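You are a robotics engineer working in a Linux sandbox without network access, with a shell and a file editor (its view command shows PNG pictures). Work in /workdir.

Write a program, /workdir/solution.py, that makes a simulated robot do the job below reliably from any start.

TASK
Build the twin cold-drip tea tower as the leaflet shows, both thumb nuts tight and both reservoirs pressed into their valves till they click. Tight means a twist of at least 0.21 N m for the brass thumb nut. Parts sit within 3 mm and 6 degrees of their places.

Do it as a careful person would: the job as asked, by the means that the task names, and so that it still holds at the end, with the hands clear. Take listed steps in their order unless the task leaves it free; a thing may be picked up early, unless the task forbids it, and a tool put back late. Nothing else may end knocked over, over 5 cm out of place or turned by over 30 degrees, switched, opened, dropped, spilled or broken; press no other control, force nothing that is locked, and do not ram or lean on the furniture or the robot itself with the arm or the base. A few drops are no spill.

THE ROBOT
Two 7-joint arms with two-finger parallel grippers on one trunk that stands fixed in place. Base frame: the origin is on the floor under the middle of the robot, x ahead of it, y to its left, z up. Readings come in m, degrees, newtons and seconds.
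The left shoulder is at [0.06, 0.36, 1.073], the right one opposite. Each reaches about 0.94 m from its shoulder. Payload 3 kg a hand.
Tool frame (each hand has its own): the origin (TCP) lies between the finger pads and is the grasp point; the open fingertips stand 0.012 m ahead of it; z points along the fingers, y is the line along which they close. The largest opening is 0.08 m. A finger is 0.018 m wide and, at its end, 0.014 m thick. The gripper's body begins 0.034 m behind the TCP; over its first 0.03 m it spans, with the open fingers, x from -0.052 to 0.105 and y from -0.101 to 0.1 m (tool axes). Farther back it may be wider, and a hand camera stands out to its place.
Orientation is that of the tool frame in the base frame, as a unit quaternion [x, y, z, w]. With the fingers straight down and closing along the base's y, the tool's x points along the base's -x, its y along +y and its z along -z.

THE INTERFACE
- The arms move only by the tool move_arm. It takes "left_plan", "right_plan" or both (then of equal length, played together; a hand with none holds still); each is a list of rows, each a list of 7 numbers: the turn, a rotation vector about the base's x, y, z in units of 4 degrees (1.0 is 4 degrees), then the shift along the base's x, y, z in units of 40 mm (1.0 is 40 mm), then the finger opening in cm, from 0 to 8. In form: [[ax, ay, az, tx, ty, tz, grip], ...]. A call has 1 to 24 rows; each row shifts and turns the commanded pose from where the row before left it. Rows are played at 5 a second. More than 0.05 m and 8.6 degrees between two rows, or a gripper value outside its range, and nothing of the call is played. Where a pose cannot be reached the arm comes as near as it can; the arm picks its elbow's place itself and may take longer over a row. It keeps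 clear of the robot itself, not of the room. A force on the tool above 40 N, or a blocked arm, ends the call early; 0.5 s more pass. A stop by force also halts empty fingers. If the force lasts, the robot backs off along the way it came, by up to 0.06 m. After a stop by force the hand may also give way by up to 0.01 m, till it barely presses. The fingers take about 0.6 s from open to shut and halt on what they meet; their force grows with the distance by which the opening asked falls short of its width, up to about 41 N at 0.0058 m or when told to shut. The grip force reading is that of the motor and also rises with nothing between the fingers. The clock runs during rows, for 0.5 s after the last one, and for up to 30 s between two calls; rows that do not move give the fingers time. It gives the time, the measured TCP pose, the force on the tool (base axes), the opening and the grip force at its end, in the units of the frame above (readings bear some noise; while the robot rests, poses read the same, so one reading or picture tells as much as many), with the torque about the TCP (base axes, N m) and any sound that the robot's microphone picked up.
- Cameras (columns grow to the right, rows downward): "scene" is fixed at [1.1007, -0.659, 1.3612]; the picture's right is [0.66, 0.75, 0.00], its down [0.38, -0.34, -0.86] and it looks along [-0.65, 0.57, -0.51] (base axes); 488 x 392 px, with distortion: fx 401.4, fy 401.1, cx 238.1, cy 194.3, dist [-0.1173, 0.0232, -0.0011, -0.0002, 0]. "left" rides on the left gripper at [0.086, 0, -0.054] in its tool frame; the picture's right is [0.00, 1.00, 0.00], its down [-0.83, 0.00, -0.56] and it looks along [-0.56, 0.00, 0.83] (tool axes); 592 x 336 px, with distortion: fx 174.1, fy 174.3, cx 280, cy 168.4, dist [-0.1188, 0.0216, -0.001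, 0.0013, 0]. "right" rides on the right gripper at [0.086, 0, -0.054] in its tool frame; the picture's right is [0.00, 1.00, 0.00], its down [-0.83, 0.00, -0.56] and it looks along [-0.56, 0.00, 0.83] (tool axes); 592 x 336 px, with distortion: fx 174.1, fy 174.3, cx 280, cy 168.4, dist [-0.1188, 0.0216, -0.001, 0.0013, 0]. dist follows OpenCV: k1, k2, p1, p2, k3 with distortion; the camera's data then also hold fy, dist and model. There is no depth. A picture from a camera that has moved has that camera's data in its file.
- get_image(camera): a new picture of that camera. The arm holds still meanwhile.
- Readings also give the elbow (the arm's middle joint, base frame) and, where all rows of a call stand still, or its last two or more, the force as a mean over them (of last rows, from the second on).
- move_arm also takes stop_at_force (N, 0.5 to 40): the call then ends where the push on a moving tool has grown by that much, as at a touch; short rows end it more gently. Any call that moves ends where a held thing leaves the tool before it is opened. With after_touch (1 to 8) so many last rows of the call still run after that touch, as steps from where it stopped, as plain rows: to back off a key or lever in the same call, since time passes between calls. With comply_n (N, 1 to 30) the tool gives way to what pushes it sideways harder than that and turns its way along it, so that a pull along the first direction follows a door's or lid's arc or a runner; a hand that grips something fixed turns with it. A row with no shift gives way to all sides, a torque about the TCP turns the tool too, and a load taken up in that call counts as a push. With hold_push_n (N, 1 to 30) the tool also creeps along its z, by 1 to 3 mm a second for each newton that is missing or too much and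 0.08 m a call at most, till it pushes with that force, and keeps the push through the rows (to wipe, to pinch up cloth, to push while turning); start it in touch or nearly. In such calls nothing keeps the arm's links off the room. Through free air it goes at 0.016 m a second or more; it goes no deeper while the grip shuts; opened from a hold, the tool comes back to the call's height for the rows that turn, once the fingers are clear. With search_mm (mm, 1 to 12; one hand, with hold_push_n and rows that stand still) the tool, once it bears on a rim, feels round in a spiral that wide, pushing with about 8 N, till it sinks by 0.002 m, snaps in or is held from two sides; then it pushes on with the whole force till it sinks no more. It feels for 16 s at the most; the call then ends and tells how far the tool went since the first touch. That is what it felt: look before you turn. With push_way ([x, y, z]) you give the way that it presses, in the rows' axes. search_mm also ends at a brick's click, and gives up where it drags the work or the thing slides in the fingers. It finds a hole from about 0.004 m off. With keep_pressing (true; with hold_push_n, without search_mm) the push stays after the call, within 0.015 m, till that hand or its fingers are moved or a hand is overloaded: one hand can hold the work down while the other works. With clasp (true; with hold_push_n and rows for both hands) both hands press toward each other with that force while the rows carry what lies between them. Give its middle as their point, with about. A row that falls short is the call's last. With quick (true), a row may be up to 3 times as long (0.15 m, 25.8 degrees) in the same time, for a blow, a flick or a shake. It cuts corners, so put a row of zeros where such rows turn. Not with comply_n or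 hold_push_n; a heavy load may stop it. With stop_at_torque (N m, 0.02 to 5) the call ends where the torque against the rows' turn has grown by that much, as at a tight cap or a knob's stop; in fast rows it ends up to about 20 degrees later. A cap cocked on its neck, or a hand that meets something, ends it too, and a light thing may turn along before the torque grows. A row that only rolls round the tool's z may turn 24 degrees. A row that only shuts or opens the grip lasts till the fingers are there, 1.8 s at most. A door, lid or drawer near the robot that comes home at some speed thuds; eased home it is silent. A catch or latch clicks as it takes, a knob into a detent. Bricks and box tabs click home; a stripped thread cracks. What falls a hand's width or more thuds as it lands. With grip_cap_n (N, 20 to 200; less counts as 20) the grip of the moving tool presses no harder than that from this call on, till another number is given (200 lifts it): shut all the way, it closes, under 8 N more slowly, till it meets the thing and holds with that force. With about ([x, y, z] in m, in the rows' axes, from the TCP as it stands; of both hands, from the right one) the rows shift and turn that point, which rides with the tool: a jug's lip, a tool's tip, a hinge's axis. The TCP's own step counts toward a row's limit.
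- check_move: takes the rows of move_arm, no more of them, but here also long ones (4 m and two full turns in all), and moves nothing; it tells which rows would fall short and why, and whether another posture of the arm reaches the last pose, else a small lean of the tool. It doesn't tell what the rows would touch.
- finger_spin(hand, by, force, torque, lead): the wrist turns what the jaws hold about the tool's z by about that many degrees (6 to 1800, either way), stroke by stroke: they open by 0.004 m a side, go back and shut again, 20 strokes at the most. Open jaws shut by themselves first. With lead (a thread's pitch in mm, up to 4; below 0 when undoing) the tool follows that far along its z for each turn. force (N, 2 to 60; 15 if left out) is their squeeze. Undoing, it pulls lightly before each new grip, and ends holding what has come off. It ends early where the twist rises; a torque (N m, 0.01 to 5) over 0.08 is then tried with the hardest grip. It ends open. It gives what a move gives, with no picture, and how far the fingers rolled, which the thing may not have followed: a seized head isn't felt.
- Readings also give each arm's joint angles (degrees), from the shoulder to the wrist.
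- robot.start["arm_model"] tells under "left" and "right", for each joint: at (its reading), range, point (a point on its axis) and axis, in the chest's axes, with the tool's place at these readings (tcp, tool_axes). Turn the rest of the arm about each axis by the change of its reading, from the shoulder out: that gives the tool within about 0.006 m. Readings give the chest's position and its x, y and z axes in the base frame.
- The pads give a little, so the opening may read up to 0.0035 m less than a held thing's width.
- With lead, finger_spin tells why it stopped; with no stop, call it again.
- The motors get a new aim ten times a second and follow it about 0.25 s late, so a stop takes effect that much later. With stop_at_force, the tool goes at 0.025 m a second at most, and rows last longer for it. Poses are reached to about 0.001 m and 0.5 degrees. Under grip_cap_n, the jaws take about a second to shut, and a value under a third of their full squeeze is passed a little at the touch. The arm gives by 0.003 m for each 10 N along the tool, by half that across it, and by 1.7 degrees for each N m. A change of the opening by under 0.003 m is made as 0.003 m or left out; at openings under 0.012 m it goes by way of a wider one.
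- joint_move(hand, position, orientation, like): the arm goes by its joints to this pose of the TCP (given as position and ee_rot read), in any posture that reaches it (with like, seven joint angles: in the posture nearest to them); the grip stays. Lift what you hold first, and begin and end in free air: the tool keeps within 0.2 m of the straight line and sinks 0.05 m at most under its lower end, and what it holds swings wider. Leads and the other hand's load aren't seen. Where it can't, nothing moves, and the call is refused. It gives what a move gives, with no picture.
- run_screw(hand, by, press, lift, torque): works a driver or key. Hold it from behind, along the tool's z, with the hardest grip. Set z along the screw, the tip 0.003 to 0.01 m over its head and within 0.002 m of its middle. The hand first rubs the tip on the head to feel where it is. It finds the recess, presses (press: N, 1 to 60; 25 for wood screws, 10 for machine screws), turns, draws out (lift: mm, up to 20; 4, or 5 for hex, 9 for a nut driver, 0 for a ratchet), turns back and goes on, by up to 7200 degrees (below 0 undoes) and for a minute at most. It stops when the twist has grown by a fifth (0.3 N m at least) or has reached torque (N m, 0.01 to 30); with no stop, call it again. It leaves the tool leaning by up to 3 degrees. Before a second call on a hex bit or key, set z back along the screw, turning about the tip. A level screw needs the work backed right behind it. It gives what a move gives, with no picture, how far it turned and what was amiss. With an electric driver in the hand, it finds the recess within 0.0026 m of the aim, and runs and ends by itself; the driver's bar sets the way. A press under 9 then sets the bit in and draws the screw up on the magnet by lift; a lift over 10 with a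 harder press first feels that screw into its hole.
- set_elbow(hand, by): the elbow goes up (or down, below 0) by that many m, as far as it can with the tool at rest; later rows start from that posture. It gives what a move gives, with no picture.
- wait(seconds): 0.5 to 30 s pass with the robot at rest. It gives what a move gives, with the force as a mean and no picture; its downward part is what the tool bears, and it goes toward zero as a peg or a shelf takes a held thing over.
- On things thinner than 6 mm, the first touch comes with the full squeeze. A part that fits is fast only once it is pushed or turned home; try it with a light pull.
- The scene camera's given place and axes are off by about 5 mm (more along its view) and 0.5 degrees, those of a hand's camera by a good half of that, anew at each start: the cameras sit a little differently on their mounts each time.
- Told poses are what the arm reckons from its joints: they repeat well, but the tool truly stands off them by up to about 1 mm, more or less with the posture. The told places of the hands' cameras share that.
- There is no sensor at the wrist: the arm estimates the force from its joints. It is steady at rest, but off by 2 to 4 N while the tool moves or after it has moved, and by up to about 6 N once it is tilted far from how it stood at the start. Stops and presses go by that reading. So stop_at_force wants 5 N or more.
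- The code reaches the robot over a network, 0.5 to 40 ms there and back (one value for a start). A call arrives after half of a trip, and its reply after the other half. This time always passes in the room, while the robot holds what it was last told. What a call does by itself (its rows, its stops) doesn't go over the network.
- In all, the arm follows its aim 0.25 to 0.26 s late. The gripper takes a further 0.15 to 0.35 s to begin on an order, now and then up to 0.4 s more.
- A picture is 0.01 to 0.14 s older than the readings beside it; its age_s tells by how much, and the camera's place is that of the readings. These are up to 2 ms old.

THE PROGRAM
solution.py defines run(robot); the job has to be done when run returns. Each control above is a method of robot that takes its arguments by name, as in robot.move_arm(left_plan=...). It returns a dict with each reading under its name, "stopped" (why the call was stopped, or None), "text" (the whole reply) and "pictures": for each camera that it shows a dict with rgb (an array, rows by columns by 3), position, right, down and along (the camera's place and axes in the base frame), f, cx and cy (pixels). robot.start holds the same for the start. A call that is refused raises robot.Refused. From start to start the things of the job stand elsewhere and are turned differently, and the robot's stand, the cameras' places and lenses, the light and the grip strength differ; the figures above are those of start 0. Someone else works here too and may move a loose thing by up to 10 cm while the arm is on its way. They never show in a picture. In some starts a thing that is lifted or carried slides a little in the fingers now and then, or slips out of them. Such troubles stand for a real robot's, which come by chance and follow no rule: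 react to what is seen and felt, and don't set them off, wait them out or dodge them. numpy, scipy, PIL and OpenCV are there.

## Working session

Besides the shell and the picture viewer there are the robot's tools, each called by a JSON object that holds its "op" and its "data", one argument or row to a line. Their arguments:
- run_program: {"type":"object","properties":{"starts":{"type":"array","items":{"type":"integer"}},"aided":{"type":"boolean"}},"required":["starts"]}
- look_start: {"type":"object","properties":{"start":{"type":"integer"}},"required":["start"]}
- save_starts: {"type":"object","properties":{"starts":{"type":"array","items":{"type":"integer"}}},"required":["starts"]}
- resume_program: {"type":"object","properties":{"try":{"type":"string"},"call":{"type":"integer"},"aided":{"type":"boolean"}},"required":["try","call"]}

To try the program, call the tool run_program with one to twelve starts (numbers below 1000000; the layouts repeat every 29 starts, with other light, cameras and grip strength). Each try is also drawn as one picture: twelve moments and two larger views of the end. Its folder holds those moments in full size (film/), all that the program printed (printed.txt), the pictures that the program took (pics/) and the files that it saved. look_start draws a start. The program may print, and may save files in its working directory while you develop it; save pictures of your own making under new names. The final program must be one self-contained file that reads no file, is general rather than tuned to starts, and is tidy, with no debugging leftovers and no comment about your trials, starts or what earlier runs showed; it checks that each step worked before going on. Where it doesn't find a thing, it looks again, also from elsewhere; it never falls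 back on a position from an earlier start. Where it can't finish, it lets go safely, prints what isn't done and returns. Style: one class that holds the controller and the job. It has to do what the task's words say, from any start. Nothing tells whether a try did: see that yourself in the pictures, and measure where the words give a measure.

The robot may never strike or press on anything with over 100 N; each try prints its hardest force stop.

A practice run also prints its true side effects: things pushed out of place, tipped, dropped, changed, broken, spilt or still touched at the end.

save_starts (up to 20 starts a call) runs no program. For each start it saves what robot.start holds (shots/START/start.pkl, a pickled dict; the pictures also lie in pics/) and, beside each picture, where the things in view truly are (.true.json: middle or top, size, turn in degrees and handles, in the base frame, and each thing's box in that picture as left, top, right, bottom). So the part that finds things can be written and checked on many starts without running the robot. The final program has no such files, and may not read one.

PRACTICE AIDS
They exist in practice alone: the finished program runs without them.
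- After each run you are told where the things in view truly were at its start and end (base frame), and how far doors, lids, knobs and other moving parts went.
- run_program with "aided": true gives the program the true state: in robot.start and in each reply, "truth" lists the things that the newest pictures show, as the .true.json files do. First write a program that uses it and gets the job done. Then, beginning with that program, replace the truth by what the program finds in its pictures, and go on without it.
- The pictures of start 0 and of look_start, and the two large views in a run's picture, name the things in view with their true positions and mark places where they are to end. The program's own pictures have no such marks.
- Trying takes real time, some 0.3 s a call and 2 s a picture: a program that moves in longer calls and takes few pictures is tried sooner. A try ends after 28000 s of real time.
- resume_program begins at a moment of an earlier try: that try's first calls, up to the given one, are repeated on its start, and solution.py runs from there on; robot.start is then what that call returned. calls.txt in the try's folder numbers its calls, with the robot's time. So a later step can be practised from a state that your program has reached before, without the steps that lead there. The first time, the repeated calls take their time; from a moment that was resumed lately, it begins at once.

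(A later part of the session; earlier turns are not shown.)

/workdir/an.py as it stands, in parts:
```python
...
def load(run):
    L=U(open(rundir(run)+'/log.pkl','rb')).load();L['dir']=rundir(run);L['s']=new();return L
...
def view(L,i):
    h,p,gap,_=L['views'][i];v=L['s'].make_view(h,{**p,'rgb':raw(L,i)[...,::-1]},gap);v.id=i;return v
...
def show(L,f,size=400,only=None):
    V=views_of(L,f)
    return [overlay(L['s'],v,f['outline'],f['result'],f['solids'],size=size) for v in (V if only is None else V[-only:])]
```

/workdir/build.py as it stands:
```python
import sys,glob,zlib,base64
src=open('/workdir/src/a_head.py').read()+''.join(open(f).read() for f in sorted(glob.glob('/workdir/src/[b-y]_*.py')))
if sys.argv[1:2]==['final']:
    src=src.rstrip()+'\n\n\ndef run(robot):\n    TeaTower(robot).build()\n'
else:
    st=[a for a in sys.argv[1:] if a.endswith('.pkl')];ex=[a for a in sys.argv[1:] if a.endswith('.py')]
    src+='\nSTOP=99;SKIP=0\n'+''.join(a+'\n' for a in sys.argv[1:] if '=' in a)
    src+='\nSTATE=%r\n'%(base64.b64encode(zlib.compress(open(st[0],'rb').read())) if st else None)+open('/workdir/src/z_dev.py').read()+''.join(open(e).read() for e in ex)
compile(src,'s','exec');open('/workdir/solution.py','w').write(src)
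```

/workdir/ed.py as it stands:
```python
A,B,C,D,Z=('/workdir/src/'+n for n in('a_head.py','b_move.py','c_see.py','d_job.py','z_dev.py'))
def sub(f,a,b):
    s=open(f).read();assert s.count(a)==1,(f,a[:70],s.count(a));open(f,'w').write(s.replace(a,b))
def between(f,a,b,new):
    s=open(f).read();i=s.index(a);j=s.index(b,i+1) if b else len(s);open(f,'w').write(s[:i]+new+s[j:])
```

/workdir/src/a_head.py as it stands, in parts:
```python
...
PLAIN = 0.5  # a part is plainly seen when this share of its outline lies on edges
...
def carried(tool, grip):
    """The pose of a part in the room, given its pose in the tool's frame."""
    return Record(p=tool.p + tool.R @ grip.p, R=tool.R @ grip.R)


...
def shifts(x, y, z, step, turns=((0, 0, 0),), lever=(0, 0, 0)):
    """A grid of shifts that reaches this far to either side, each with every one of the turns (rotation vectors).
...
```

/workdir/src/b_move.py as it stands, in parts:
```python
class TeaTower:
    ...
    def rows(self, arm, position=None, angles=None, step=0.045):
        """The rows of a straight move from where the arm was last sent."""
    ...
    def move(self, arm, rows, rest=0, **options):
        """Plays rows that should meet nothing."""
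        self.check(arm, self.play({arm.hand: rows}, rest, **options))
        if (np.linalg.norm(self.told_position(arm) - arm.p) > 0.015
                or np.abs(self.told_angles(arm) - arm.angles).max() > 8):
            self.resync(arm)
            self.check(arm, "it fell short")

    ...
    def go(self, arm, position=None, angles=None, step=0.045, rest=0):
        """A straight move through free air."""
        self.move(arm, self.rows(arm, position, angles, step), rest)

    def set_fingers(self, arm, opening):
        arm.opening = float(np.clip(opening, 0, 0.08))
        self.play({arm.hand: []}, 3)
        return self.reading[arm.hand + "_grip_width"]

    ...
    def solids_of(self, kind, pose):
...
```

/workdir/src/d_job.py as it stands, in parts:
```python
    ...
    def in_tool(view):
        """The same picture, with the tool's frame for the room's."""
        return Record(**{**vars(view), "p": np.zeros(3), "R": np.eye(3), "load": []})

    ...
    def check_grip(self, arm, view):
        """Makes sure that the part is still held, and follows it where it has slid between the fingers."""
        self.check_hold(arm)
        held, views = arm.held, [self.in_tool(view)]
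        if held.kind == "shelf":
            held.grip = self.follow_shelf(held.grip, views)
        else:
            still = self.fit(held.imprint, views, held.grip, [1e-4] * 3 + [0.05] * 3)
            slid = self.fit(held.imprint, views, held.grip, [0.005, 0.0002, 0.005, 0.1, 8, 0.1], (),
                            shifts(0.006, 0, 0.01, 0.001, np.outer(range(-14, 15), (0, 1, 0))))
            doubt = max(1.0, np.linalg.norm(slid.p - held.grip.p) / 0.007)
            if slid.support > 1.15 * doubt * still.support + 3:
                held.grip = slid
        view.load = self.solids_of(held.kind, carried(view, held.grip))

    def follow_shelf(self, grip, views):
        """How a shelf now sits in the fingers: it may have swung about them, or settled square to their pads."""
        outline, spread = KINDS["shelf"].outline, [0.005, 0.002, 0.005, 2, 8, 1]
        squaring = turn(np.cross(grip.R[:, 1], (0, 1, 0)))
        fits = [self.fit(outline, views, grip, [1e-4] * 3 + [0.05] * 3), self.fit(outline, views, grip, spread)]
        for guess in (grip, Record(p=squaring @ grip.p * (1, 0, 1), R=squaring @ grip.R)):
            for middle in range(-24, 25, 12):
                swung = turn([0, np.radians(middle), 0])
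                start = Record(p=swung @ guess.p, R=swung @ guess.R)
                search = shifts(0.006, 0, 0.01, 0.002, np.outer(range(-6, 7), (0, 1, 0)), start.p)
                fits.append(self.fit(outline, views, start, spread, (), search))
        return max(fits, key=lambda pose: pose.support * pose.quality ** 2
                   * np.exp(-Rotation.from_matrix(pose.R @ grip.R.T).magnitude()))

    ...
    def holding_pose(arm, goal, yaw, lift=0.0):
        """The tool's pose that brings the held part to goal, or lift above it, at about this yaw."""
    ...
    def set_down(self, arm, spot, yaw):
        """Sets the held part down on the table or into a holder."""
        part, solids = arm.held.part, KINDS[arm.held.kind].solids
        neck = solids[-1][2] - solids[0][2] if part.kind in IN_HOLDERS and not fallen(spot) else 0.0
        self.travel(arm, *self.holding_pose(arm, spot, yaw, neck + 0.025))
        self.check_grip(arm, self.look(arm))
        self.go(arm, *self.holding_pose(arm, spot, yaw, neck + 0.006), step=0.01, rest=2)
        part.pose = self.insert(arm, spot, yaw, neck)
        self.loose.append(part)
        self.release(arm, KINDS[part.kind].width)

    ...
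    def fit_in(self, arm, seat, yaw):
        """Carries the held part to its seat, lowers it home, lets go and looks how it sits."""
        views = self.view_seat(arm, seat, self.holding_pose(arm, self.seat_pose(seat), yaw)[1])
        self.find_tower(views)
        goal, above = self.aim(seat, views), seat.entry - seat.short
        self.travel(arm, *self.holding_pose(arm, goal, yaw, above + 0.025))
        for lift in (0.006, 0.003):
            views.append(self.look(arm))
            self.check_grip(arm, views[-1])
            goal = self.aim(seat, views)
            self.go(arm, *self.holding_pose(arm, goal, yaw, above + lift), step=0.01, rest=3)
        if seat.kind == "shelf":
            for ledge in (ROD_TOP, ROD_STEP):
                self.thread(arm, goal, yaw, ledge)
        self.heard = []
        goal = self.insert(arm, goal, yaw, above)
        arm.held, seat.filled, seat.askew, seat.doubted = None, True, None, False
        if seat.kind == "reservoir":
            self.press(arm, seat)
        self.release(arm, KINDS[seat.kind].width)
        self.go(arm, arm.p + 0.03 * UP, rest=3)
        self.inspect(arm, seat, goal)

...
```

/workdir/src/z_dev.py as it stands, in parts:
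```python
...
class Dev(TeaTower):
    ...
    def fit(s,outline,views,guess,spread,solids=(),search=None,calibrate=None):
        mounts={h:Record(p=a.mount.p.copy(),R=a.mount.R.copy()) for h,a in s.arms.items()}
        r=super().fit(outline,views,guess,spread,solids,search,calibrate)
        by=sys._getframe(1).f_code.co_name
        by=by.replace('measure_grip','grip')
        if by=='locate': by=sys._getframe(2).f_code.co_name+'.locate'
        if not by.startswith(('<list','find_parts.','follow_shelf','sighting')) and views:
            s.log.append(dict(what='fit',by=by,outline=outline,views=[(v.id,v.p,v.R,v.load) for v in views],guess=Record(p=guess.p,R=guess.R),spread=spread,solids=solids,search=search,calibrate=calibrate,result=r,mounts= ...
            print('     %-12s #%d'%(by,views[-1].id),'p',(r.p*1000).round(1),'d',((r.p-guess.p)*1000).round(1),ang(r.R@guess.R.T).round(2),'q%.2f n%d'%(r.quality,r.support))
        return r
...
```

```bash
cd /workdir; cat > /tmp/s3.py <<'E'
import pickle,numpy as np
np.set_printoptions(precision=1,suppress=True,linewidth=250)
O=pickle.load(open('/tmp/sa.pkl','rb'))+pickle.load(open('/tmp/sb.pkl','rb'))
print(len(O))
from collections import defaultdict
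Q=defaultdict(list)
for run,i,k,n,g,res in O: Q[k].append(res[0][1])
for k in Q: print(k,len(Q[k]),np.percentile(Q[k],[0,2,10,50])*100)
for run,i,k,n,g,res in sorted(O,key=lambda o:o[:2]):
    st=res[0]
    if max(res[1][0],res[2][0])>1.15*st[0]+3 or st[1]<0.4:
        print(run,i,k[:6],'n',n,'gz%.0f'%(g[2]*1e3),' | '.join('%d q%.2f d%s %.0f e%.0f'%(r[0],r[1],(r[2][[0,2]]*1e3).round(),r[3],np.linalg.norm(r[4])) for r in res))
E
python /tmp/s3.py
```

```text
780
beaker 132 [22.  36.5 51.  70.8]
brew glass 113 [24.3 29.  44.4 68.1]
reservoir 77 [34.2 39.  50.1 69.8]
nut 102 [ 4.7 61.1 69.  82.5]
filter 86 [19.4 54.9 75.6 82.5]
spacer 127 [17.  45.6 57.2 77.4]
valve 77 [43.6 48.  61.2 73.6]
lid 66 [31.4 34.1 48.5 68.6]
021_start32 192 brew g n 203 gz-6 83 q0.44 d[-0. -0.] -0 e2 | 139 q0.71 d[-1.  0.] -0 e1 | 74 q0.40 d[-7.  5.] -6 e10
021_start32 317 filter n 99 gz2 18 q0.19 d[0. 0.] 0 e2 | 78 q0.89 d[0. 2.] -0 e1 | 77 q0.88 d[-0.  3.] -0 e1
021_start32 384 spacer n 125 gz7 66 q0.55 d[0. 0.] 0 e2 | 91 q0.78 d[ 2. -2.] -1 e4 | 59 q0.51 d[9. 2.] -8 e6
021_start32 392 spacer n 125 gz4 56 q0.49 d[-0. -0.] 0 e2 | 80 q0.69 d[ 2. -2.] 1 e5 | 59 q0.49 d[4. 2.] -2 e4
022_start33 120 beaker n 142 gz-4 29 q0.22 d[-0. -0.] -0 e2 | 49 q0.37 d[1. 2.] -9 e5 | 44 q0.37 d[-1.  4.] -8 e6
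022_start33 125 beaker n 142 gz-2 50 q0.37 d[-0. -0.] -0 e4 | 55 q0.42 d[ 3. -1.] -2 e5 | 56 q0.43 d[-2.  2.] 0 e6
022_start33 135 beaker n 142 gz-2 49 q0.38 d[-0. -0.] -0 e4 | 51 q0.43 d[2. 1.] -3 e4 | 54 q0.38 d[-2.  2.] -1 e6
022_start33 140 beaker n 142 gz-2 41 q0.32 d[-0. -0.] -0 e4 | 53 q0.44 d[2. 1.] -3 e4 | 55 q0.41 d[-2.  2.] -0 e6
022_start33 146 beaker n 142 gz-1 49 q0.38 d[-0.  0.] -0 e4 | 52 q0.41 d[0. 0.] -1 e4 | 44 q0.33 d[-5. 10.] 11 e12
022_start34 237 brew g n 199 gz-7 119 q0.64 d[-0. -0.] -0 e1 | 143 q0.78 d[-0.  0.] -0 e1 | 93 q0.50 d[-4.  4.] 2 e4
022_start34 496 nut n 89 gz1 4 q0.05 d[-0. -0.] 0 e5 | 68 q0.82 d[-2.  4.] -0 e1 | 67 q0.81 d[-2.  5.] -0 e1
022_start34 661 reserv n 171 gz-10 61 q0.39 d[0. 0.] 0 enan | 108 q0.68 d[1. 0.] -1 enan | 75 q0.46 d[-4.  5.] 2 enan
022_start34 666 reserv n 171 gz-9 96 q0.62 d[ 0. -0.] 0 enan | 114 q0.72 d[ 1. -0.] 0 enan | 92 q0.55 d[-3.  3.] 2 enan
022_start34 688 reserv n 282 gz-5 75 q0.70 d[-0. -0.] -0 enan | 104 q0.79 d[-3.  1.] -0 enan | 91 q0.37 d[1. 4.] -8 enan
024_start41 74 beaker n 175 gz-6 55 q0.36 d[0. 0.] 0 e7 | 115 q0.72 d[0. 6.] -1 e2 | 113 q0.71 d[0. 6.] -1 e1
024_start41 327 spacer n 112 gz1 57 q0.56 d[-0. -0.] 0 e4 | 82 q0.82 d[-0.  3.] 0 e2 | 85 q0.85 d[-1.  3.] 0 e1
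024_start41 1156 reserv n 166 gz-9 51 q0.34 d[-0. -0.] 0 enan | 81 q0.51 d[-2.  2.] -4 enan | 90 q0.57 d[-3.  4.] -2 enan
024_start41 1159 reserv n 166 gz-7 63 q0.39 d[0. 0.] 0 enan | 87 q0.55 d[ 1. -0.] 1 enan | 77 q0.48 d[-5.  7.] 7 enan
024_start41 1166 reserv n 166 gz-7 67 q0.43 d[ 0. -0.] 0 enan | 104 q0.67 d[ 1. -0.] -2 enan | 91 q0.57 d[-3.  4.] 1 enan
024_start41 1212 lid n 119 gz3 35 q0.31 d[-0. -0.] -0 e3 | 62 q0.60 d[-2.  4.] -2 e3 | 64 q0.61 d[-2.  5.] -2 e3
024_start62 209 filter n 92 gz2 22 q0.27 d[0. 0.] 0 e6 | 58 q0.72 d[0. 6.] -0 e2 | 60 q0.72 d[-0.  7.] -0 e2
024_start62 697 reserv n 163 gz-9 78 q0.51 d[-0.  0.] -0 enan | 103 q0.68 d[-0. -0.] -1 enan | 92 q0.61 d[-5.  5.] 2 enan
024_start62 775 lid n 115 gz3 32 q0.32 d[ 0. -0.] -0 e3 | 45 q0.56 d[1. 0.] -2 e2 | 38 q0.47 d[-6. 10.] -2 e14
024_start62 780 lid n 115 gz4 39 q0.40 d[-0. -0.] -0 e2 | 48 q0.57 d[-2. -0.] 2 e3 | 37 q0.44 d[-14.  21.] 2 e26
025_start45 148 brew g n 171 gz-7 94 q0.59 d[-0. -0.] -0 e1 | 114 q0.72 d[-0.  0.] -0 e1 | 107 q0.65 d[-3.  3.] 1 e3
025_start45 260 filter n 97 gz2 58 q0.69 d[ 0. -0.] 0 e2 | 71 q0.80 d[ 2. -2.] 0 e2 | 53 q0.59 d[5. 3.] -5 e3
025_start45 328 spacer n 141 gz5 61 q0.48 d[-0. -0.] -0 e1 | 74 q0.56 d[ 3. -3.] -3 e2 | 68 q0.50 d[3. 4.] -3 e5
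025_start45 454 nut n 94 gz2 54 q0.65 d[0. 0.] 0 e283 | 67 q0.83 d[-1.  1.] 1 e284 | 23 q0.26 d[1. 2.] -9 e284
025_start61 227 nut n 74 gz3 22 q0.42 d[-0. -0.] -0 e1 | 31 q0.84 d[8. 8.] 6 e11 | 29 q0.82 d[8. 8.] 6 e11
025_start61 338 spacer n 134 gz4 79 q0.60 d[-0. -0.] -0 e2 | 94 q0.75 d[ 1. -2.] -1 e4 | 85 q0.65 d[ 6. -1.] -5 e4
025_start61 352 spacer n 134 gz2 66 q0.49 d[0. 0.] -0 e4 | 96 q0.75 d[ 1. -0.] -2 e3 | 83 q0.64 d[4. 1.] -4 e3
026_start63 70 spacer n 102 gz3 16 q0.17 d[-0. -0.] -0 e13 | 44 q0.45 d[-3.  1.] 16 e3 | 35 q0.35 d[4. 4.] 14 e4
027_start76 69 spacer n 122 gz2 25 q0.22 d[-0. -0.] -0 e6 | 95 q0.89 d[0. 0.] -9 e1 | 91 q0.88 d[-1.  1.] -9 e1
027_start76 261 brew g n 221 gz-7 97 q0.46 d[-0. -0.] 0 e3 | 146 q0.71 d[1. 1.] -1 e2 | 95 q0.45 d[-6.  5.] -5 e12
027_start76 416 spacer n 116 gz8 63 q0.56 d[0. 0.] -0 e3 | 90 q0.82 d[-0.  0.] -2 e2 | 90 q0.81 d[-2.  1.] 0 e3
027_start76 470 spacer n 126 gz5 54 q0.43 d[-0. -0.] 0 e2 | 81 q0.67 d[-1.  0.] 1 e1 | 67 q0.55 d[4. 4.] -4 e7
027_start76 801 reserv n 279 gz-5 112 q0.67 d[-0. -0.] -0 enan | 137 q0.78 d[-1.  0.] -0 enan | 83 q0.35 d[0. 4.] -9 enan
027_start85 70 reserv n 248 gz-4 90 q0.51 d[-0. -0.] 0 enan | 109 q0.57 d[ 2. -3.] -5 enan | 107 q0.58 d[-3.  2.] 0 enan
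027_start85 139 beaker n 136 gz-0 65 q0.51 d[-0. -0.] -0 e2 | 79 q0.63 d[ 0. -0.] 1 e3 | 70 q0.53 d[-2.  3.] 1 e4
027_start85 279 brew g n 286 gz2 96 q0.37 d[-0.  0.] -0 e3 | 96 q0.38 d[ 1. -2.] 2 e3 | 61 q0.23 d[ 7. -2.] 1 e6
028_start72 213 brew g n 150 gz-8 62 q0.43 d[-0. -0.] 0 e2 | 68 q0.49 d[ 1. -1.] 0 e4 | 75 q0.51 d[-5.  5.] 2 e4
028_start72 575 valve n 95 gz-2 38 q0.44 d[0. 0.] -0 e2 | 51 q0.56 d[ 1. -1.] -2 e2 | 25 q0.32 d[-5.  6.] 15 e4
028_start72 605 reserv n 146 gz-9 70 q0.50 d[-0. -0.] -0 enan | 98 q0.71 d[-1.  0.] -1 enan | 82 q0.58 d[-3.  3.] 0 enan
028_start72 696 lid n 97 gz4 34 q0.38 d[-0. -0.] -0 e2 | 46 q0.49 d[1. 1.] -4 e2 | 39 q0.47 d[-11.  17.] -6 e21
029_start65 249 brew g n 238 gz-7 110 q0.50 d[ 0. -0.] 0 e1 | 136 q0.60 d[-0. -2.] -0 e2 | 71 q0.31 d[-4.  4.] -11 e11
029_start65 252 brew g n 238 gz-8 136 q0.59 d[-0.  0.] 0 e3 | 166 q0.75 d[-2.  2.] 1 e1 | 101 q0.43 d[-5.  5.] -3 e7
029_start73 55 beaker n 161 gz-4 82 q0.52 d[0. 0.] 0 e2 | 124 q0.79 d[0. 1.] -1 e2 | 66 q0.55 d[-11.  19.] -14 e23
029_start78 543 valve n 94 gz0 56 q0.67 d[0. 0.] 0 e2 | 78 q0.89 d[0. 0.] -0 e2 | 36 q0.41 d[-7.  8.] 8 e9
029_start78 723 lid n 108 gz3 48 q0.50 d[-0. -0.] -0 e3 | 63 q0.74 d[-1.  2.] -1 e5 | 65 q0.76 d[-2.  2.] -1 e5
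032_start65 326 brew g n 226 gz-7 63 q0.29 d[ 0. -0.] 0 e16 | 84 q0.40 d[-6. -3.] 12 e20 | 147 q0.71 d[ 1. 15.] 0 e1
032_start65 329 brew g n 226 gz-10 83 q0.40 d[-0.  0.] 0 e20 | 74 q0.39 d[-6.  9.] 11 e13 | 122 q0.61 d[ 5. 20.] -15 e4
032_start65 331 brew g n 226 gz-10 71 q0.34 d[-0. -0.] -0 e20 | 77 q0.42 d[-8. 11.] 12 e11 | 117 q0.56 d[ 4. 21.] -13 e5
032_start65 337 brew g n 226 gz-10 72 q0.34 d[-0. -0.] -0 e15 | 84 q0.47 d[-4. -3.] 5 e20 | 135 q0.63 d[ 7. 14.] -11 e1
032_start65 342 brew g n 226 gz-10 65 q0.33 d[-0. -0.] 0 e15 | 78 q0.44 d[-4.  1.] 4 e15 | 130 q0.62 d[ 7. 14.] -12 e0
032_start65 347 brew g n 226 gz-9 73 q0.37 d[0. 0.] -0 e15 | 71 q0.41 d[ 0. -0.] 3 e16 | 116 q0.57 d[ 9. 14.] -10 e2
032_start65 352 brew g n 226 gz-9 56 q0.29 d[-0. -0.] -0 e17 | 57 q0.44 d[-1.  1.] 9 e17 | 136 q0.67 d[10. 14.] -3 e1
032_start65 357 brew g n 226 gz-9 46 q0.24 d[-0. -0.] 0 e17 | 66 q0.53 d[ 1. -0.] 9 e17 | 147 q0.74 d[10. 14.] 0 e0
032_start65 362 brew g n 226 gz-9 44 q0.28 d[-0. -0.] -0 e17 | 60 q0.53 d[ 1. -2.] -1 e19 | 123 q0.65 d[ 9. 14.] -0 e1
```

```bash
cd /workdir; cp -r src src_v8; python - <<'E'
from ed import *
between(D,"        held, views = arm.held, [self.in_tool(view)]\n","    def follow_shelf",'''        held, views = arm.held, [self.in_tool(view)]
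        if held.kind == "shelf":
            held.grip = self.follow_shelf(held.grip, views)
        else:
            held.grip = self.follow_imprint(held, views, -view.R[2] * (1, 0, 1))
        view.load = self.solids_of(held.kind, carried(view, held.grip))

    def follow_imprint(self, held, views, down):
        """How a round part now sits in the fingers; the farther it seems to have slid, the plainer that must show."""
        still, grip = self.fit(held.imprint, views, held.grip, [1e-4] * 3 + [0.05] * 3), held.grip
        best, search = 1.15 * still.support + 3, shifts(0.006, 0, 0.01, 0.001, np.outer(range(-14, 15), (0, 1, 0)))
        for drop in (0.0, 0.015) if still.quality < PLAIN else (0.0,):
            start = Record(p=held.grip.p + drop * down, R=held.grip.R)
            slid = self.fit(held.imprint, views, start, [0.005, 0.0002, 0.005, 0.1, 8, 0.1], (), search)
            worth = slid.support / (1 + np.linalg.norm(slid.p - held.grip.p) / 0.03)
            if worth > best:
                best, grip = worth, slid
        return grip

''')
sub(D,"        self.go(arm, *self.holding_pose(arm, spot, yaw, neck + 0.006), step=0.01, rest=2)\n","        self.creep(arm, *self.holding_pose(arm, spot, yaw, neck + 0.006))\n")
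sub(D,"            self.go(arm, *self.holding_pose(arm, goal, yaw, above + lift), step=0.01, rest=3)\n","            self.creep(arm, *self.holding_pose(arm, goal, yaw, above + lift))\n")
sub(B,'''    def set_fingers(self''','''    def creep(self, arm, position, angles):
        """A straight move close to other things, under a force guard."""
        self.move(arm, self.rows(arm, position, angles, 0.005), 3, stop_at_force=10)

    def set_fingers(self''')
sub(Z,"'follow_shelf',","'follow_shelf',")
sub(Z,"        by=by.replace('measure_grip','grip')","        by=by.replace('measure_grip','grip').replace('follow_imprint','check_grip')")
E
python - <<'E'
import pickle,numpy as np
O=pickle.load(open('/tmp/sa.pkl','rb'))+pickle.load(open('/tmp/sb.pkl','rb'))
for run,i,k,n,g,res in sorted(O,key=lambda o:o[:2]):
    st=res[0];d=np.linalg.norm(res[1][2])
    old=1 if res[1][0]>1.15*max(1,d/.007)*st[0]+3 else 0
    best,new=1.15*st[0]+3,0
    for j in (1,2) if st[1]<.5 else (1,):
        w=res[j][0]/(1+np.linalg.norm(res[j][2])/.03)
        if w>best: best,new=w,j
    if old!=new: print(run,i,k,old,new,'err %.1f -> %.1f'%(np.linalg.norm(res[old][4]),np.linalg.norm(res[new][4])),(res[new][2]*1e3).round(1))
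E
head -30 runs/029_start84/calls.txt | cut -c1-200; cat t_lay.py | head -40; grep -h 'END #' runs/02[89]*/printed.txt
```

```text
022_start33 140 beaker 1 0 err 3.7 -> 4.1 [-0.  0. -0.]
022_start34 666 reservoir 1 0 err nan -> nan [ 0.  0. -0.]
024_start41 1156 reservoir 1 2 err nan -> nan [-3.4  0.   4.2]
024_start41 1212 lid 1 2 err 2.6 -> 2.9 [-1.7  0.1  4.6]
024_start62 209 filter 1 2 err 1.6 -> 1.7 [-0.1  0.1  6.5]
024_start62 780 lid 1 0 err 2.9 -> 1.8 [-0. -0. -0.]
025_start45 260 filter 1 0 err 2.2 -> 2.2 [ 0.  0. -0.]
025_start45 328 spacer 1 0 err 2.3 -> 0.9 [-0.   0.1 -0. ]
025_start45 454 nut 1 0 err 284.0 -> 283.1 [0. 0. 0.]
025_start61 338 spacer 1 0 err 3.7 -> 2.3 [-0.  0. -0.]
027_start85 70 reservoir 1 0 err nan -> nan [-0. -0. -0.]
029_start65 249 brew glass 1 0 err 2.2 -> 1.2 [ 0. -0. -0.]
029_start65 252 brew glass 1 0 err 0.7 -> 2.5 [-0. -0.  0.]
032_start65 326 brew glass 1 2 err 19.8 -> 0.7 [ 1.5  0.  15.4]
032_start65 337 brew glass 0 2 err 15.3 -> 1.1 [ 7.1 -0.2 13.8]
032_start65 342 brew glass 1 2 err 14.7 -> 0.4 [ 7.  -0.4 13.7]
032_start65 352 brew glass 0 2 err 16.9 -> 0.8 [ 9.9 -0.3 13.8]
032_start65 357 brew glass 1 2 err 16.6 -> 0.3 [10.  -0.1 13.8]
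032_start65 362 brew glass 1 2 err 18.7 -> 0.5 [ 9.2  0.  13.9]
1 1.3 s move_arm
2 3.8 s move_arm
3 3.8 s get_image
4 3.9 s get_image
5 5.8 s move_arm
6 5.8 s get_image
7 5.9 s get_image
8 7.6 s move_arm
9 7.7 s get_image
10 7.7 s get_image
11 9.4 s move_arm
12 9.5 s get_image
13 9.5 s get_image
14 11.3 s move_arm
15 11.3 s get_image
16 11.3 s get_image
17 17.2 s move_arm
18 18.7 s move_arm
19 20.7 s move_arm
20 20.7 s get_image
21 23.2 s move_arm
22 23.3 s get_image
23 25.8 s move_arm
24 25.9 s get_image
25 27.4 s move_arm
26 28.8 s joint_move
27 30.8 s move_arm
28 30.8 s get_image
29 33.2 s move_arm
30 35.3 s move_arm
from t_plan import *
def draw(s,name,sc=700):
    im=np.full((int(.8*sc),int(.8*sc),3),255,np.uint8)
    P=lambda p:(int((p[0]-.2)*sc),int((.5-p[1])*sc))
    cols={'beaker':(200,200,0),'filter':(150,150,150),'spacer':(0,100,200),'nut':(0,200,255),'lid':(0,160,0),'reservoir':(255,0,0),'valve':(0,0,0),'brew glass':(0,0,255),'shelf':(100,150,200)}
    def col(c,color,th=1):
        cx,cy,co,si,hx,hy,r=c[:7]
        if hx==0: cv2.circle(im,P((cx,cy)),int(r*sc),color,th)
        else: cv2.polylines(im,[np.int32([P((cx+a*hx*co-b*hy*si,cy+a*hx*si+b*hy*co)) for a,b in((-1,-1),(1,-1),(1,1),(-1,1))])],True,color,1)
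    for c in s.tower_solids()+s.holders+s.obstacles()[:1]: col(c,(0,0,0))
    for p in s.loose: col(max(s.solids_of(p.kind,p.pose),key=lambda c:c[6]),cols[p.kind],-1)
    cv2.putText(im,name,(5,20),0,.7,(0,0,0),2);return im
if __name__=='__main__':
    from vw import mont
    R=[];ims=[]
    for st in range(29):
        s=setup(st)
        for p in s.loose: R.append((p.kind,st,*p.pose.p[:2],min(np.hypot(p.pose.p[0]-.06,p.pose.p[1]-y) for y in(.36,-.36))))
        print(st,(s.tower.p[:2]*1000).round(),round(heading(s.tower)),end=' | ')
        if st in(3,10,12,14,16,18,25,27,28): ims.append(draw(s,str(st),560))
    print()
    for k in KINDS:
        a=np.array([r[2:] for r in R if r[0]==k])
        if len(a): print(k,a.min(0).round(3),a.max(0).round(3),np.sort(a[:,2])[-5:].round(3).tolist())
    mont(ims,3)
END #675 t1257 real2523 filled 18
END #706 t1314 real2623 filled 18
END #453 t750 real1469 filled 4
END #737 t1320 real3138 filled 18
END #735 t1297 real2974 filled 18
END #692 t1311 real3026 filled 18
```

```bash
cd /workdir; python build.py
```

```text
(no output)
```

{"op": "run_program", "data": {
  "starts": [94,83],
  "aided": true
}}

```text
start 94: the program ran to its end; ended at 1266 s after 690 calls; force stops 0; side effects: none; picture: runs/033_start94/film.png
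truly, at the start (base frame, m): tower base middle [0.518, -0.054, 0.865], turned -3.0 degrees; tower shelf middle [0.848, 0.095, 0.747], turned -113.0 degrees; glass beaker middle [0.316, -0.196, 0.773], turned -139.0 degrees; amber brew glass middle [0.513, 0.057, 0.791], turned -6.0 degrees; white filter middle [0.496, -0.186, 0.772], turned 173.0 degrees; brass spacer middle [0.693, -0.016, 0.786], turned 8.0 degrees; black drip valve middle [0.423, 0.066, 0.77], turned -6.0 degrees; wooden lid middle [0.324, 0.067, 0.754], turned 38.0 degrees; tower shelf middle [0.576, 0.253, 0.759], turned -3.0 degrees; glass beaker middle [0.788, -0.094, 0.773], turned 87.0 degrees; amber brew glass middle [0.615, 0.065, 0.791], turned -4.0 degrees; white filter middle [0.651, -0.206, 0.772], turned -53.0 degrees; brass spacer middle [0.741, -0.023, 0.786], turned -15.0 degrees; black drip valve middle [0.704, 0.058, 0.77], turned -4.0 degrees; wooden lid middle [0.384, 0.189, 0.754], turned 1.0 degrees; brass thumb nut middle [0.804, -0.19, 0.748], turned 30.0 degrees
truly, at the end (base frame, m): tower base middle [0.518, -0.054, 0.865], turned -3.0 degrees; tower shelf middle [0.518, -0.055, 0.966], turned -3.0 degrees; glass beaker middle [0.476, -0.053, 0.794], turned -159.0 degrees; amber brew glass middle [0.561, -0.057, 0.882], turned 17.0 degrees; white filter middle [0.56, -0.057, 0.904], turned 166.0 degrees; brass spacer middle [0.406, -0.049, 0.913], turned -35.0 degrees; black drip valve middle [0.476, -0.053, 0.968], turned 2.0 degrees; wooden lid middle [0.561, -0.057, 1.063], turned 3.0 degrees; tower shelf middle [0.518, -0.055, 0.859], turned -3.0 degrees; glass beaker middle [0.561, -0.057, 0.794], turned 83.0 degrees; amber brew glass middle [0.476,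 -0.053, 0.882], turned 2.0 degrees; white filter middle [0.476, -0.053, 0.904], turned -35.0 degrees; brass spacer middle [0.629, -0.06, 0.913], turned 50.0 degrees; black drip valve middle [0.561, -0.057, 0.968], turned 51.0 degrees; wooden lid middle [0.476, -0.052, 1.063], turned -16.0 degrees; brass thumb nut middle [0.406, -0.049, 0.982], turned -35.0 degrees
0.5] [ 0. -0.  0.] q0.84 n68
     is_there     #660 p [385.1 187.9 766.7] d [ 0.1 -0.  -0.4] [ 0. -0.  0.] q0.86 n72
     approach.locate #662 p [385.1 188.  766.8] d [ 0.1  0.  -0.4] [ 0.01 -0.    0.  ] q0.69 n171
     is_there     #662 p [385.3 187.9 766.5] d [ 0.2 -0.  -0.3] [0.01 0.   0.  ] q0.58 n96
   lower #664 798.8->768.8 at 768.1  F [1.6, 1.4, 3.5] M [-0.3, 0.02, 0.12] w35.0
     is_there     #665 p [385.4 188.  766.9] d [0.3 0.1 0.1] [0.01 0.01 0.  ] q0.61 n99
   fingers 0.0 -> 14.4 gf 33.3
     grip         #667 p [0.1 0.2 1.8] d [-0.2  0.2 -0.1] [-0.01  0.05 -0.  ] q0.66 n90
   lower #668 768.5->803.5 at 804.0  F [0.4, -0.6, 0.5] M [0.03, 0.05, -0.06] w14.4
 FIT #668 lid -0.042
   untwist #671 left [19.2, -0.9, 19.1, 108.2, 0.7, 88.7, 2.0] -> [19.2, -0.9, 19.1, 108.3, 0.6, 88.6, 2.0] [0.12, 0.31, 1.3902]
     check_grip   #673 p [0.1 0.2 1.7] d [-0. -0. -0.] [ 0. -0.  0.] q0.86 n106
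     check_grip   #673 p [0.2 0.1 1.7] d [ 0.  -0.1 -0.1] [ 0.01 -0.05  0.  ] q0.83 n104
   grip #673 [0.1 0.2 1.8] tilt 0.2 w14.4 true-belief [ 1.7 -1.  -1.1] tilt 0
     find_tower   #673 p [519.5 -55.2 767.1] d [-0.7  0.   1.1] [ 0.01  0.01 -0.03] q0.75 n285
     aim          #673 p [ 477.6  -53.1 1055.9] d [ 0.  -0.   0.4] [-0. -0. -0.] q0.93 n170
   untwist #675 left [25.2, 17.1, 23.3, 86.3, -5.7, 93.6, 4.1] -> [40.3, 16.3, 5.4, 85.8, -1.6, 94.0, 1.0] [0.183, 0.246, 1.3531]
     check_grip   #677 p [0.1 0.2 1.7] d [-0. -0. -0.] [ 0. -0.  0.] q0.81 n102
     check_grip   #677 p [0.2 0.2 1.5] d [ 0.1  0.  -0.2] [-0.    0.19 -0.  ] q0.80 n102
   grip #677 [0.1 0.2 1.8] tilt 0.2 w14.4 true-belief [ 1.2 -0.5 -0.9] tilt 0
     aim          #677 p [ 477.6  -53.2 1055.9] d [ 0.  -0.1  0.4] [-0.   -0.02  0.  ] q0.80 n232
     check_grip   #679 p [0.1 0.2 1.7] d [-0. -0. -0.] [ 0. -0.  0.] q0.75 n97
     check_grip   #679 p [0.1 0.1 1.7] d [-0.1 -0.1 -0.1] [0.   0.07 0.  ] q0.76 n97
   grip #679 [0.1 0.2 1.8] tilt 0.2 w14.4 true-belief [ 1.1 -0.3 -1. ] tilt 0
     aim          #679 p [ 477.6  -53.2 1055.8] d [ 0.  -0.1  0.3] [-0.01 -0.01 -0.  ] q0.76 n283
   home 1077.2
   lower #681 1088.2->1065.2 at 1077.1 TOUCH F [1.5, -0.8, 1.7] M [-0.02, 0.05, 0.09] w14.4
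   fingers 25.0 -> 24.7 gf 0.1
     inspect      #685 p [ 477.2  -52.9 1075.2] d [-0.3  0.3 -0.3] [ 0.  0. -0.] q0.66 n96
   untwist #689 left [16.4, -28.1, -14.5, 129.8, -7.0, 77.5, 5.2] -> [1.3, -27.3, -2.2, 130.1, -1.1, 77.1, -0.3] [-0.0109, 0.3648, 1.3921]
The tower is built.
END #690 t1266 real2942 filled 18

start 83: the program ran to its end; ended at 1284 s after 690 calls; force stops 0; side effects: none; picture: runs/033_start83/film.png
truly, at the start (base frame, m): tower base middle [0.495, -0.035, 0.865], turned -1.0 degrees; tower shelf middle [0.557, 0.22, 0.759], turned -7.0 degrees; glass beaker middle [0.312, -0.149, 0.773], turned 115.0 degrees; amber brew glass middle [0.535, 0.095, 0.791], turned 1.0 degrees; white filter middle [0.405, -0.168, 0.772], turned 0.0 degrees; brass spacer middle [0.663, 0.014, 0.786], turned -9.0 degrees; black drip valve middle [0.445, 0.093, 0.77], turned 1.0 degrees; wooden lid middle [0.292, 0.058, 0.754], turned 77.0 degrees; tower shelf middle [0.568, 0.306, 0.759], turned -7.0 degrees; glass beaker middle [0.829, 0.075, 0.773], turned -9.0 degrees; amber brew glass middle [0.643, 0.113, 0.791], turned -12.0 degrees; white filter middle [0.786, -0.137, 0.772], turned 91.0 degrees; brass spacer middle [0.777, -0.033, 0.786], turned 9.0 degrees; black drip valve middle [0.731, 0.094, 0.77], turned -12.0 degrees; wooden lid middle [0.345, 0.28, 0.754], turned 54.0 degrees; brass thumb nut middle [0.525, -0.16, 0.748], turned -2.0 degrees
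truly, at the end (base frame, m): tower base middle [0.494, -0.034, 0.865], turned -1.0 degrees; tower shelf middle [0.495, -0.034, 0.859], turned 0.0 degrees; glass beaker middle [0.452, -0.033, 0.794], turned 96.0 degrees; amber brew glass middle [0.453, -0.034, 0.882], turned 2.0 degrees; white filter middle [0.536, -0.035, 0.904], turned -2.0 degrees; brass spacer middle [0.382, -0.033, 0.913], turned 44.0 degrees; black drip valve middle [0.452, -0.032, 0.968], turned 9.0 degrees; wooden lid middle [0.536, -0.035, 1.063], turned 26.0 degrees; tower shelf middle [0.494, -0.033, 0.966], turned -1.0 degrees; glass beaker middle [0.536, -0.034, 0.794], turned -3.0 degrees; amber brew glass middle [0.537, -0.034, 0.882], turned -27.0 degrees; white filter middle [0.453, -0.033, 0.904], turned 102.0 degrees; brass spacer middle [0.606, -0.034, 0.913], turned 16.0 degrees; black drip valve middle [0.536, -0.035, 0.968], turned -29.0 degrees; wooden lid middle [0.452, -0.032, 1.063], turned -23.0 degrees; brass thumb nut middle [0.382, -0.033, 0.982], turned -32.0 degrees
.5, 76.9, -8.4] [-0.0051, -0.359, 1.393]
     approach.locate #660 p [343.7 279.  767.4] d [-0.1  0.9 -0.5] [ 0. -0.  0.] q0.86 n74
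     is_there     #660 p [343.8 279.1 766.9] d [ 0.1  0.1 -0.5] [ 0. -0. -0.] q0.86 n76
     approach.locate #662 p [343.9 279.  767.3] d [ 0.3 -0.  -0.1] [ 0.   -0.01  0.  ] q0.70 n167
     is_there     #662 p [344.4 279.3 766.5] d [ 0.5  0.4 -0.8] [ 0. -0. -0.] q0.66 n97
   lower #664 799.3->769.3 at 769.3  F [0.2, -0.6, 2.0] M [0.15, -0.12, -0.04] w35.5
     is_there     #665 p [344.  279.8 766.5] d [ 0.1  0.8 -0.8] [-0.    0.01  0.  ] q0.67 n103
   fingers 0.0 -> 14.3 gf 41.0
     grip         #667 p [-0.5  0.3  2.3] d [-0.7  0.3  0.1] [-0.01  0.01 -0.  ] q0.61 n80
   lower #668 769.3->804.3 at 803.8  F [-0.5, 1.5, -0.9] M [-0.19, 0.06, -0.1] w14.3
 FIT #668 lid -0.042
   untwist #672 left [14.9, -2.8, 22.0, 110.3, 5.9, 87.5, 16.3] -> [36.7, -2.2, 0.7, 110.0, 5.1, 87.8, 16.8] [0.116, 0.317, 1.3919]
     check_grip   #674 p [-0.5  0.3  2.3] d [-0. -0. -0.] [ 0. -0.  0.] q0.81 n83
     check_grip   #674 p [-0.4  0.2  2. ] d [ 0.  -0.  -0.3] [0.01 0.24 0.  ] q0.83 n85
   grip #674 [-0.5  0.3  2.3] tilt 0.2 w14.3 true-belief [ 0.7  0.3 -0.5] tilt 0
     find_tower   #674 p [493.6 -33.9 765.9] d [ 0.1  0.7 -0.1] [-0.02  0.    0.13] q0.62 n235
     aim          #674 p [ 451.6  -33.3 1055.7] d [-0.   0.3  0.2] [-0.  0.  0.] q0.97 n168
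     check_grip   #677 p [-0.5  0.3  2.3] d [-0. -0. -0.] [ 0. -0.  0.] q0.75 n79
     check_grip   #677 p [-0.4  0.2  1.8] d [ 0.1 -0.  -0.5] [0.01 0.52 0.  ] q0.78 n82
   grip #677 [-0.5  0.3  2.3] tilt 0.3 w14.3 true-belief [ 0.5  1.3 -1.1] tilt 0
     aim          #677 p [ 451.6  -33.3 1056. ] d [-0.   0.3  0.5] [-0.01 -0.01 -0.  ] q0.82 n229
     check_grip   #679 p [-0.5  0.3  2.3] d [-0. -0. -0.] [ 0. -0.  0.] q0.65 n69
     check_grip   #679 p [-0.4  0.3  1.9] d [ 0.1 -0.  -0.4] [0.   0.39 0.  ] q0.66 n70
   grip #679 [-0.5  0.3  2.3] tilt 0.1 w14.3 true-belief [ 0.9  1.2 -1.1] tilt 0
     aim          #679 p [ 451.6  -33.3 1056. ] d [-0.   0.3  0.5] [-0.   -0.01 -0.  ] q0.76 n279
   home 1077.9
   lower #681 1088.9->1065.9 at 1078.5 TOUCH F [1.3, -0.1, 0.5] M [-0.03, 0.07, 0.07] w14.3
   fingers 25.0 -> 25.3 gf 0.1
     inspect      #685 p [ 452.3  -33.2 1075.6] d [0.8 0.1 0.1] [-0.  0. -0.] q0.52 n74
   untwist #689 left [16.3, -28.1, -14.5, 129.7, -7.1, 77.8, 4.7] -> [1.5, -27.1, -2.3, 129.9, -1.4, 77.3, -0.6] [-0.0111, 0.3651, 1.392]
The tower is built.
END #690 t1284 real3077 filled 18
```

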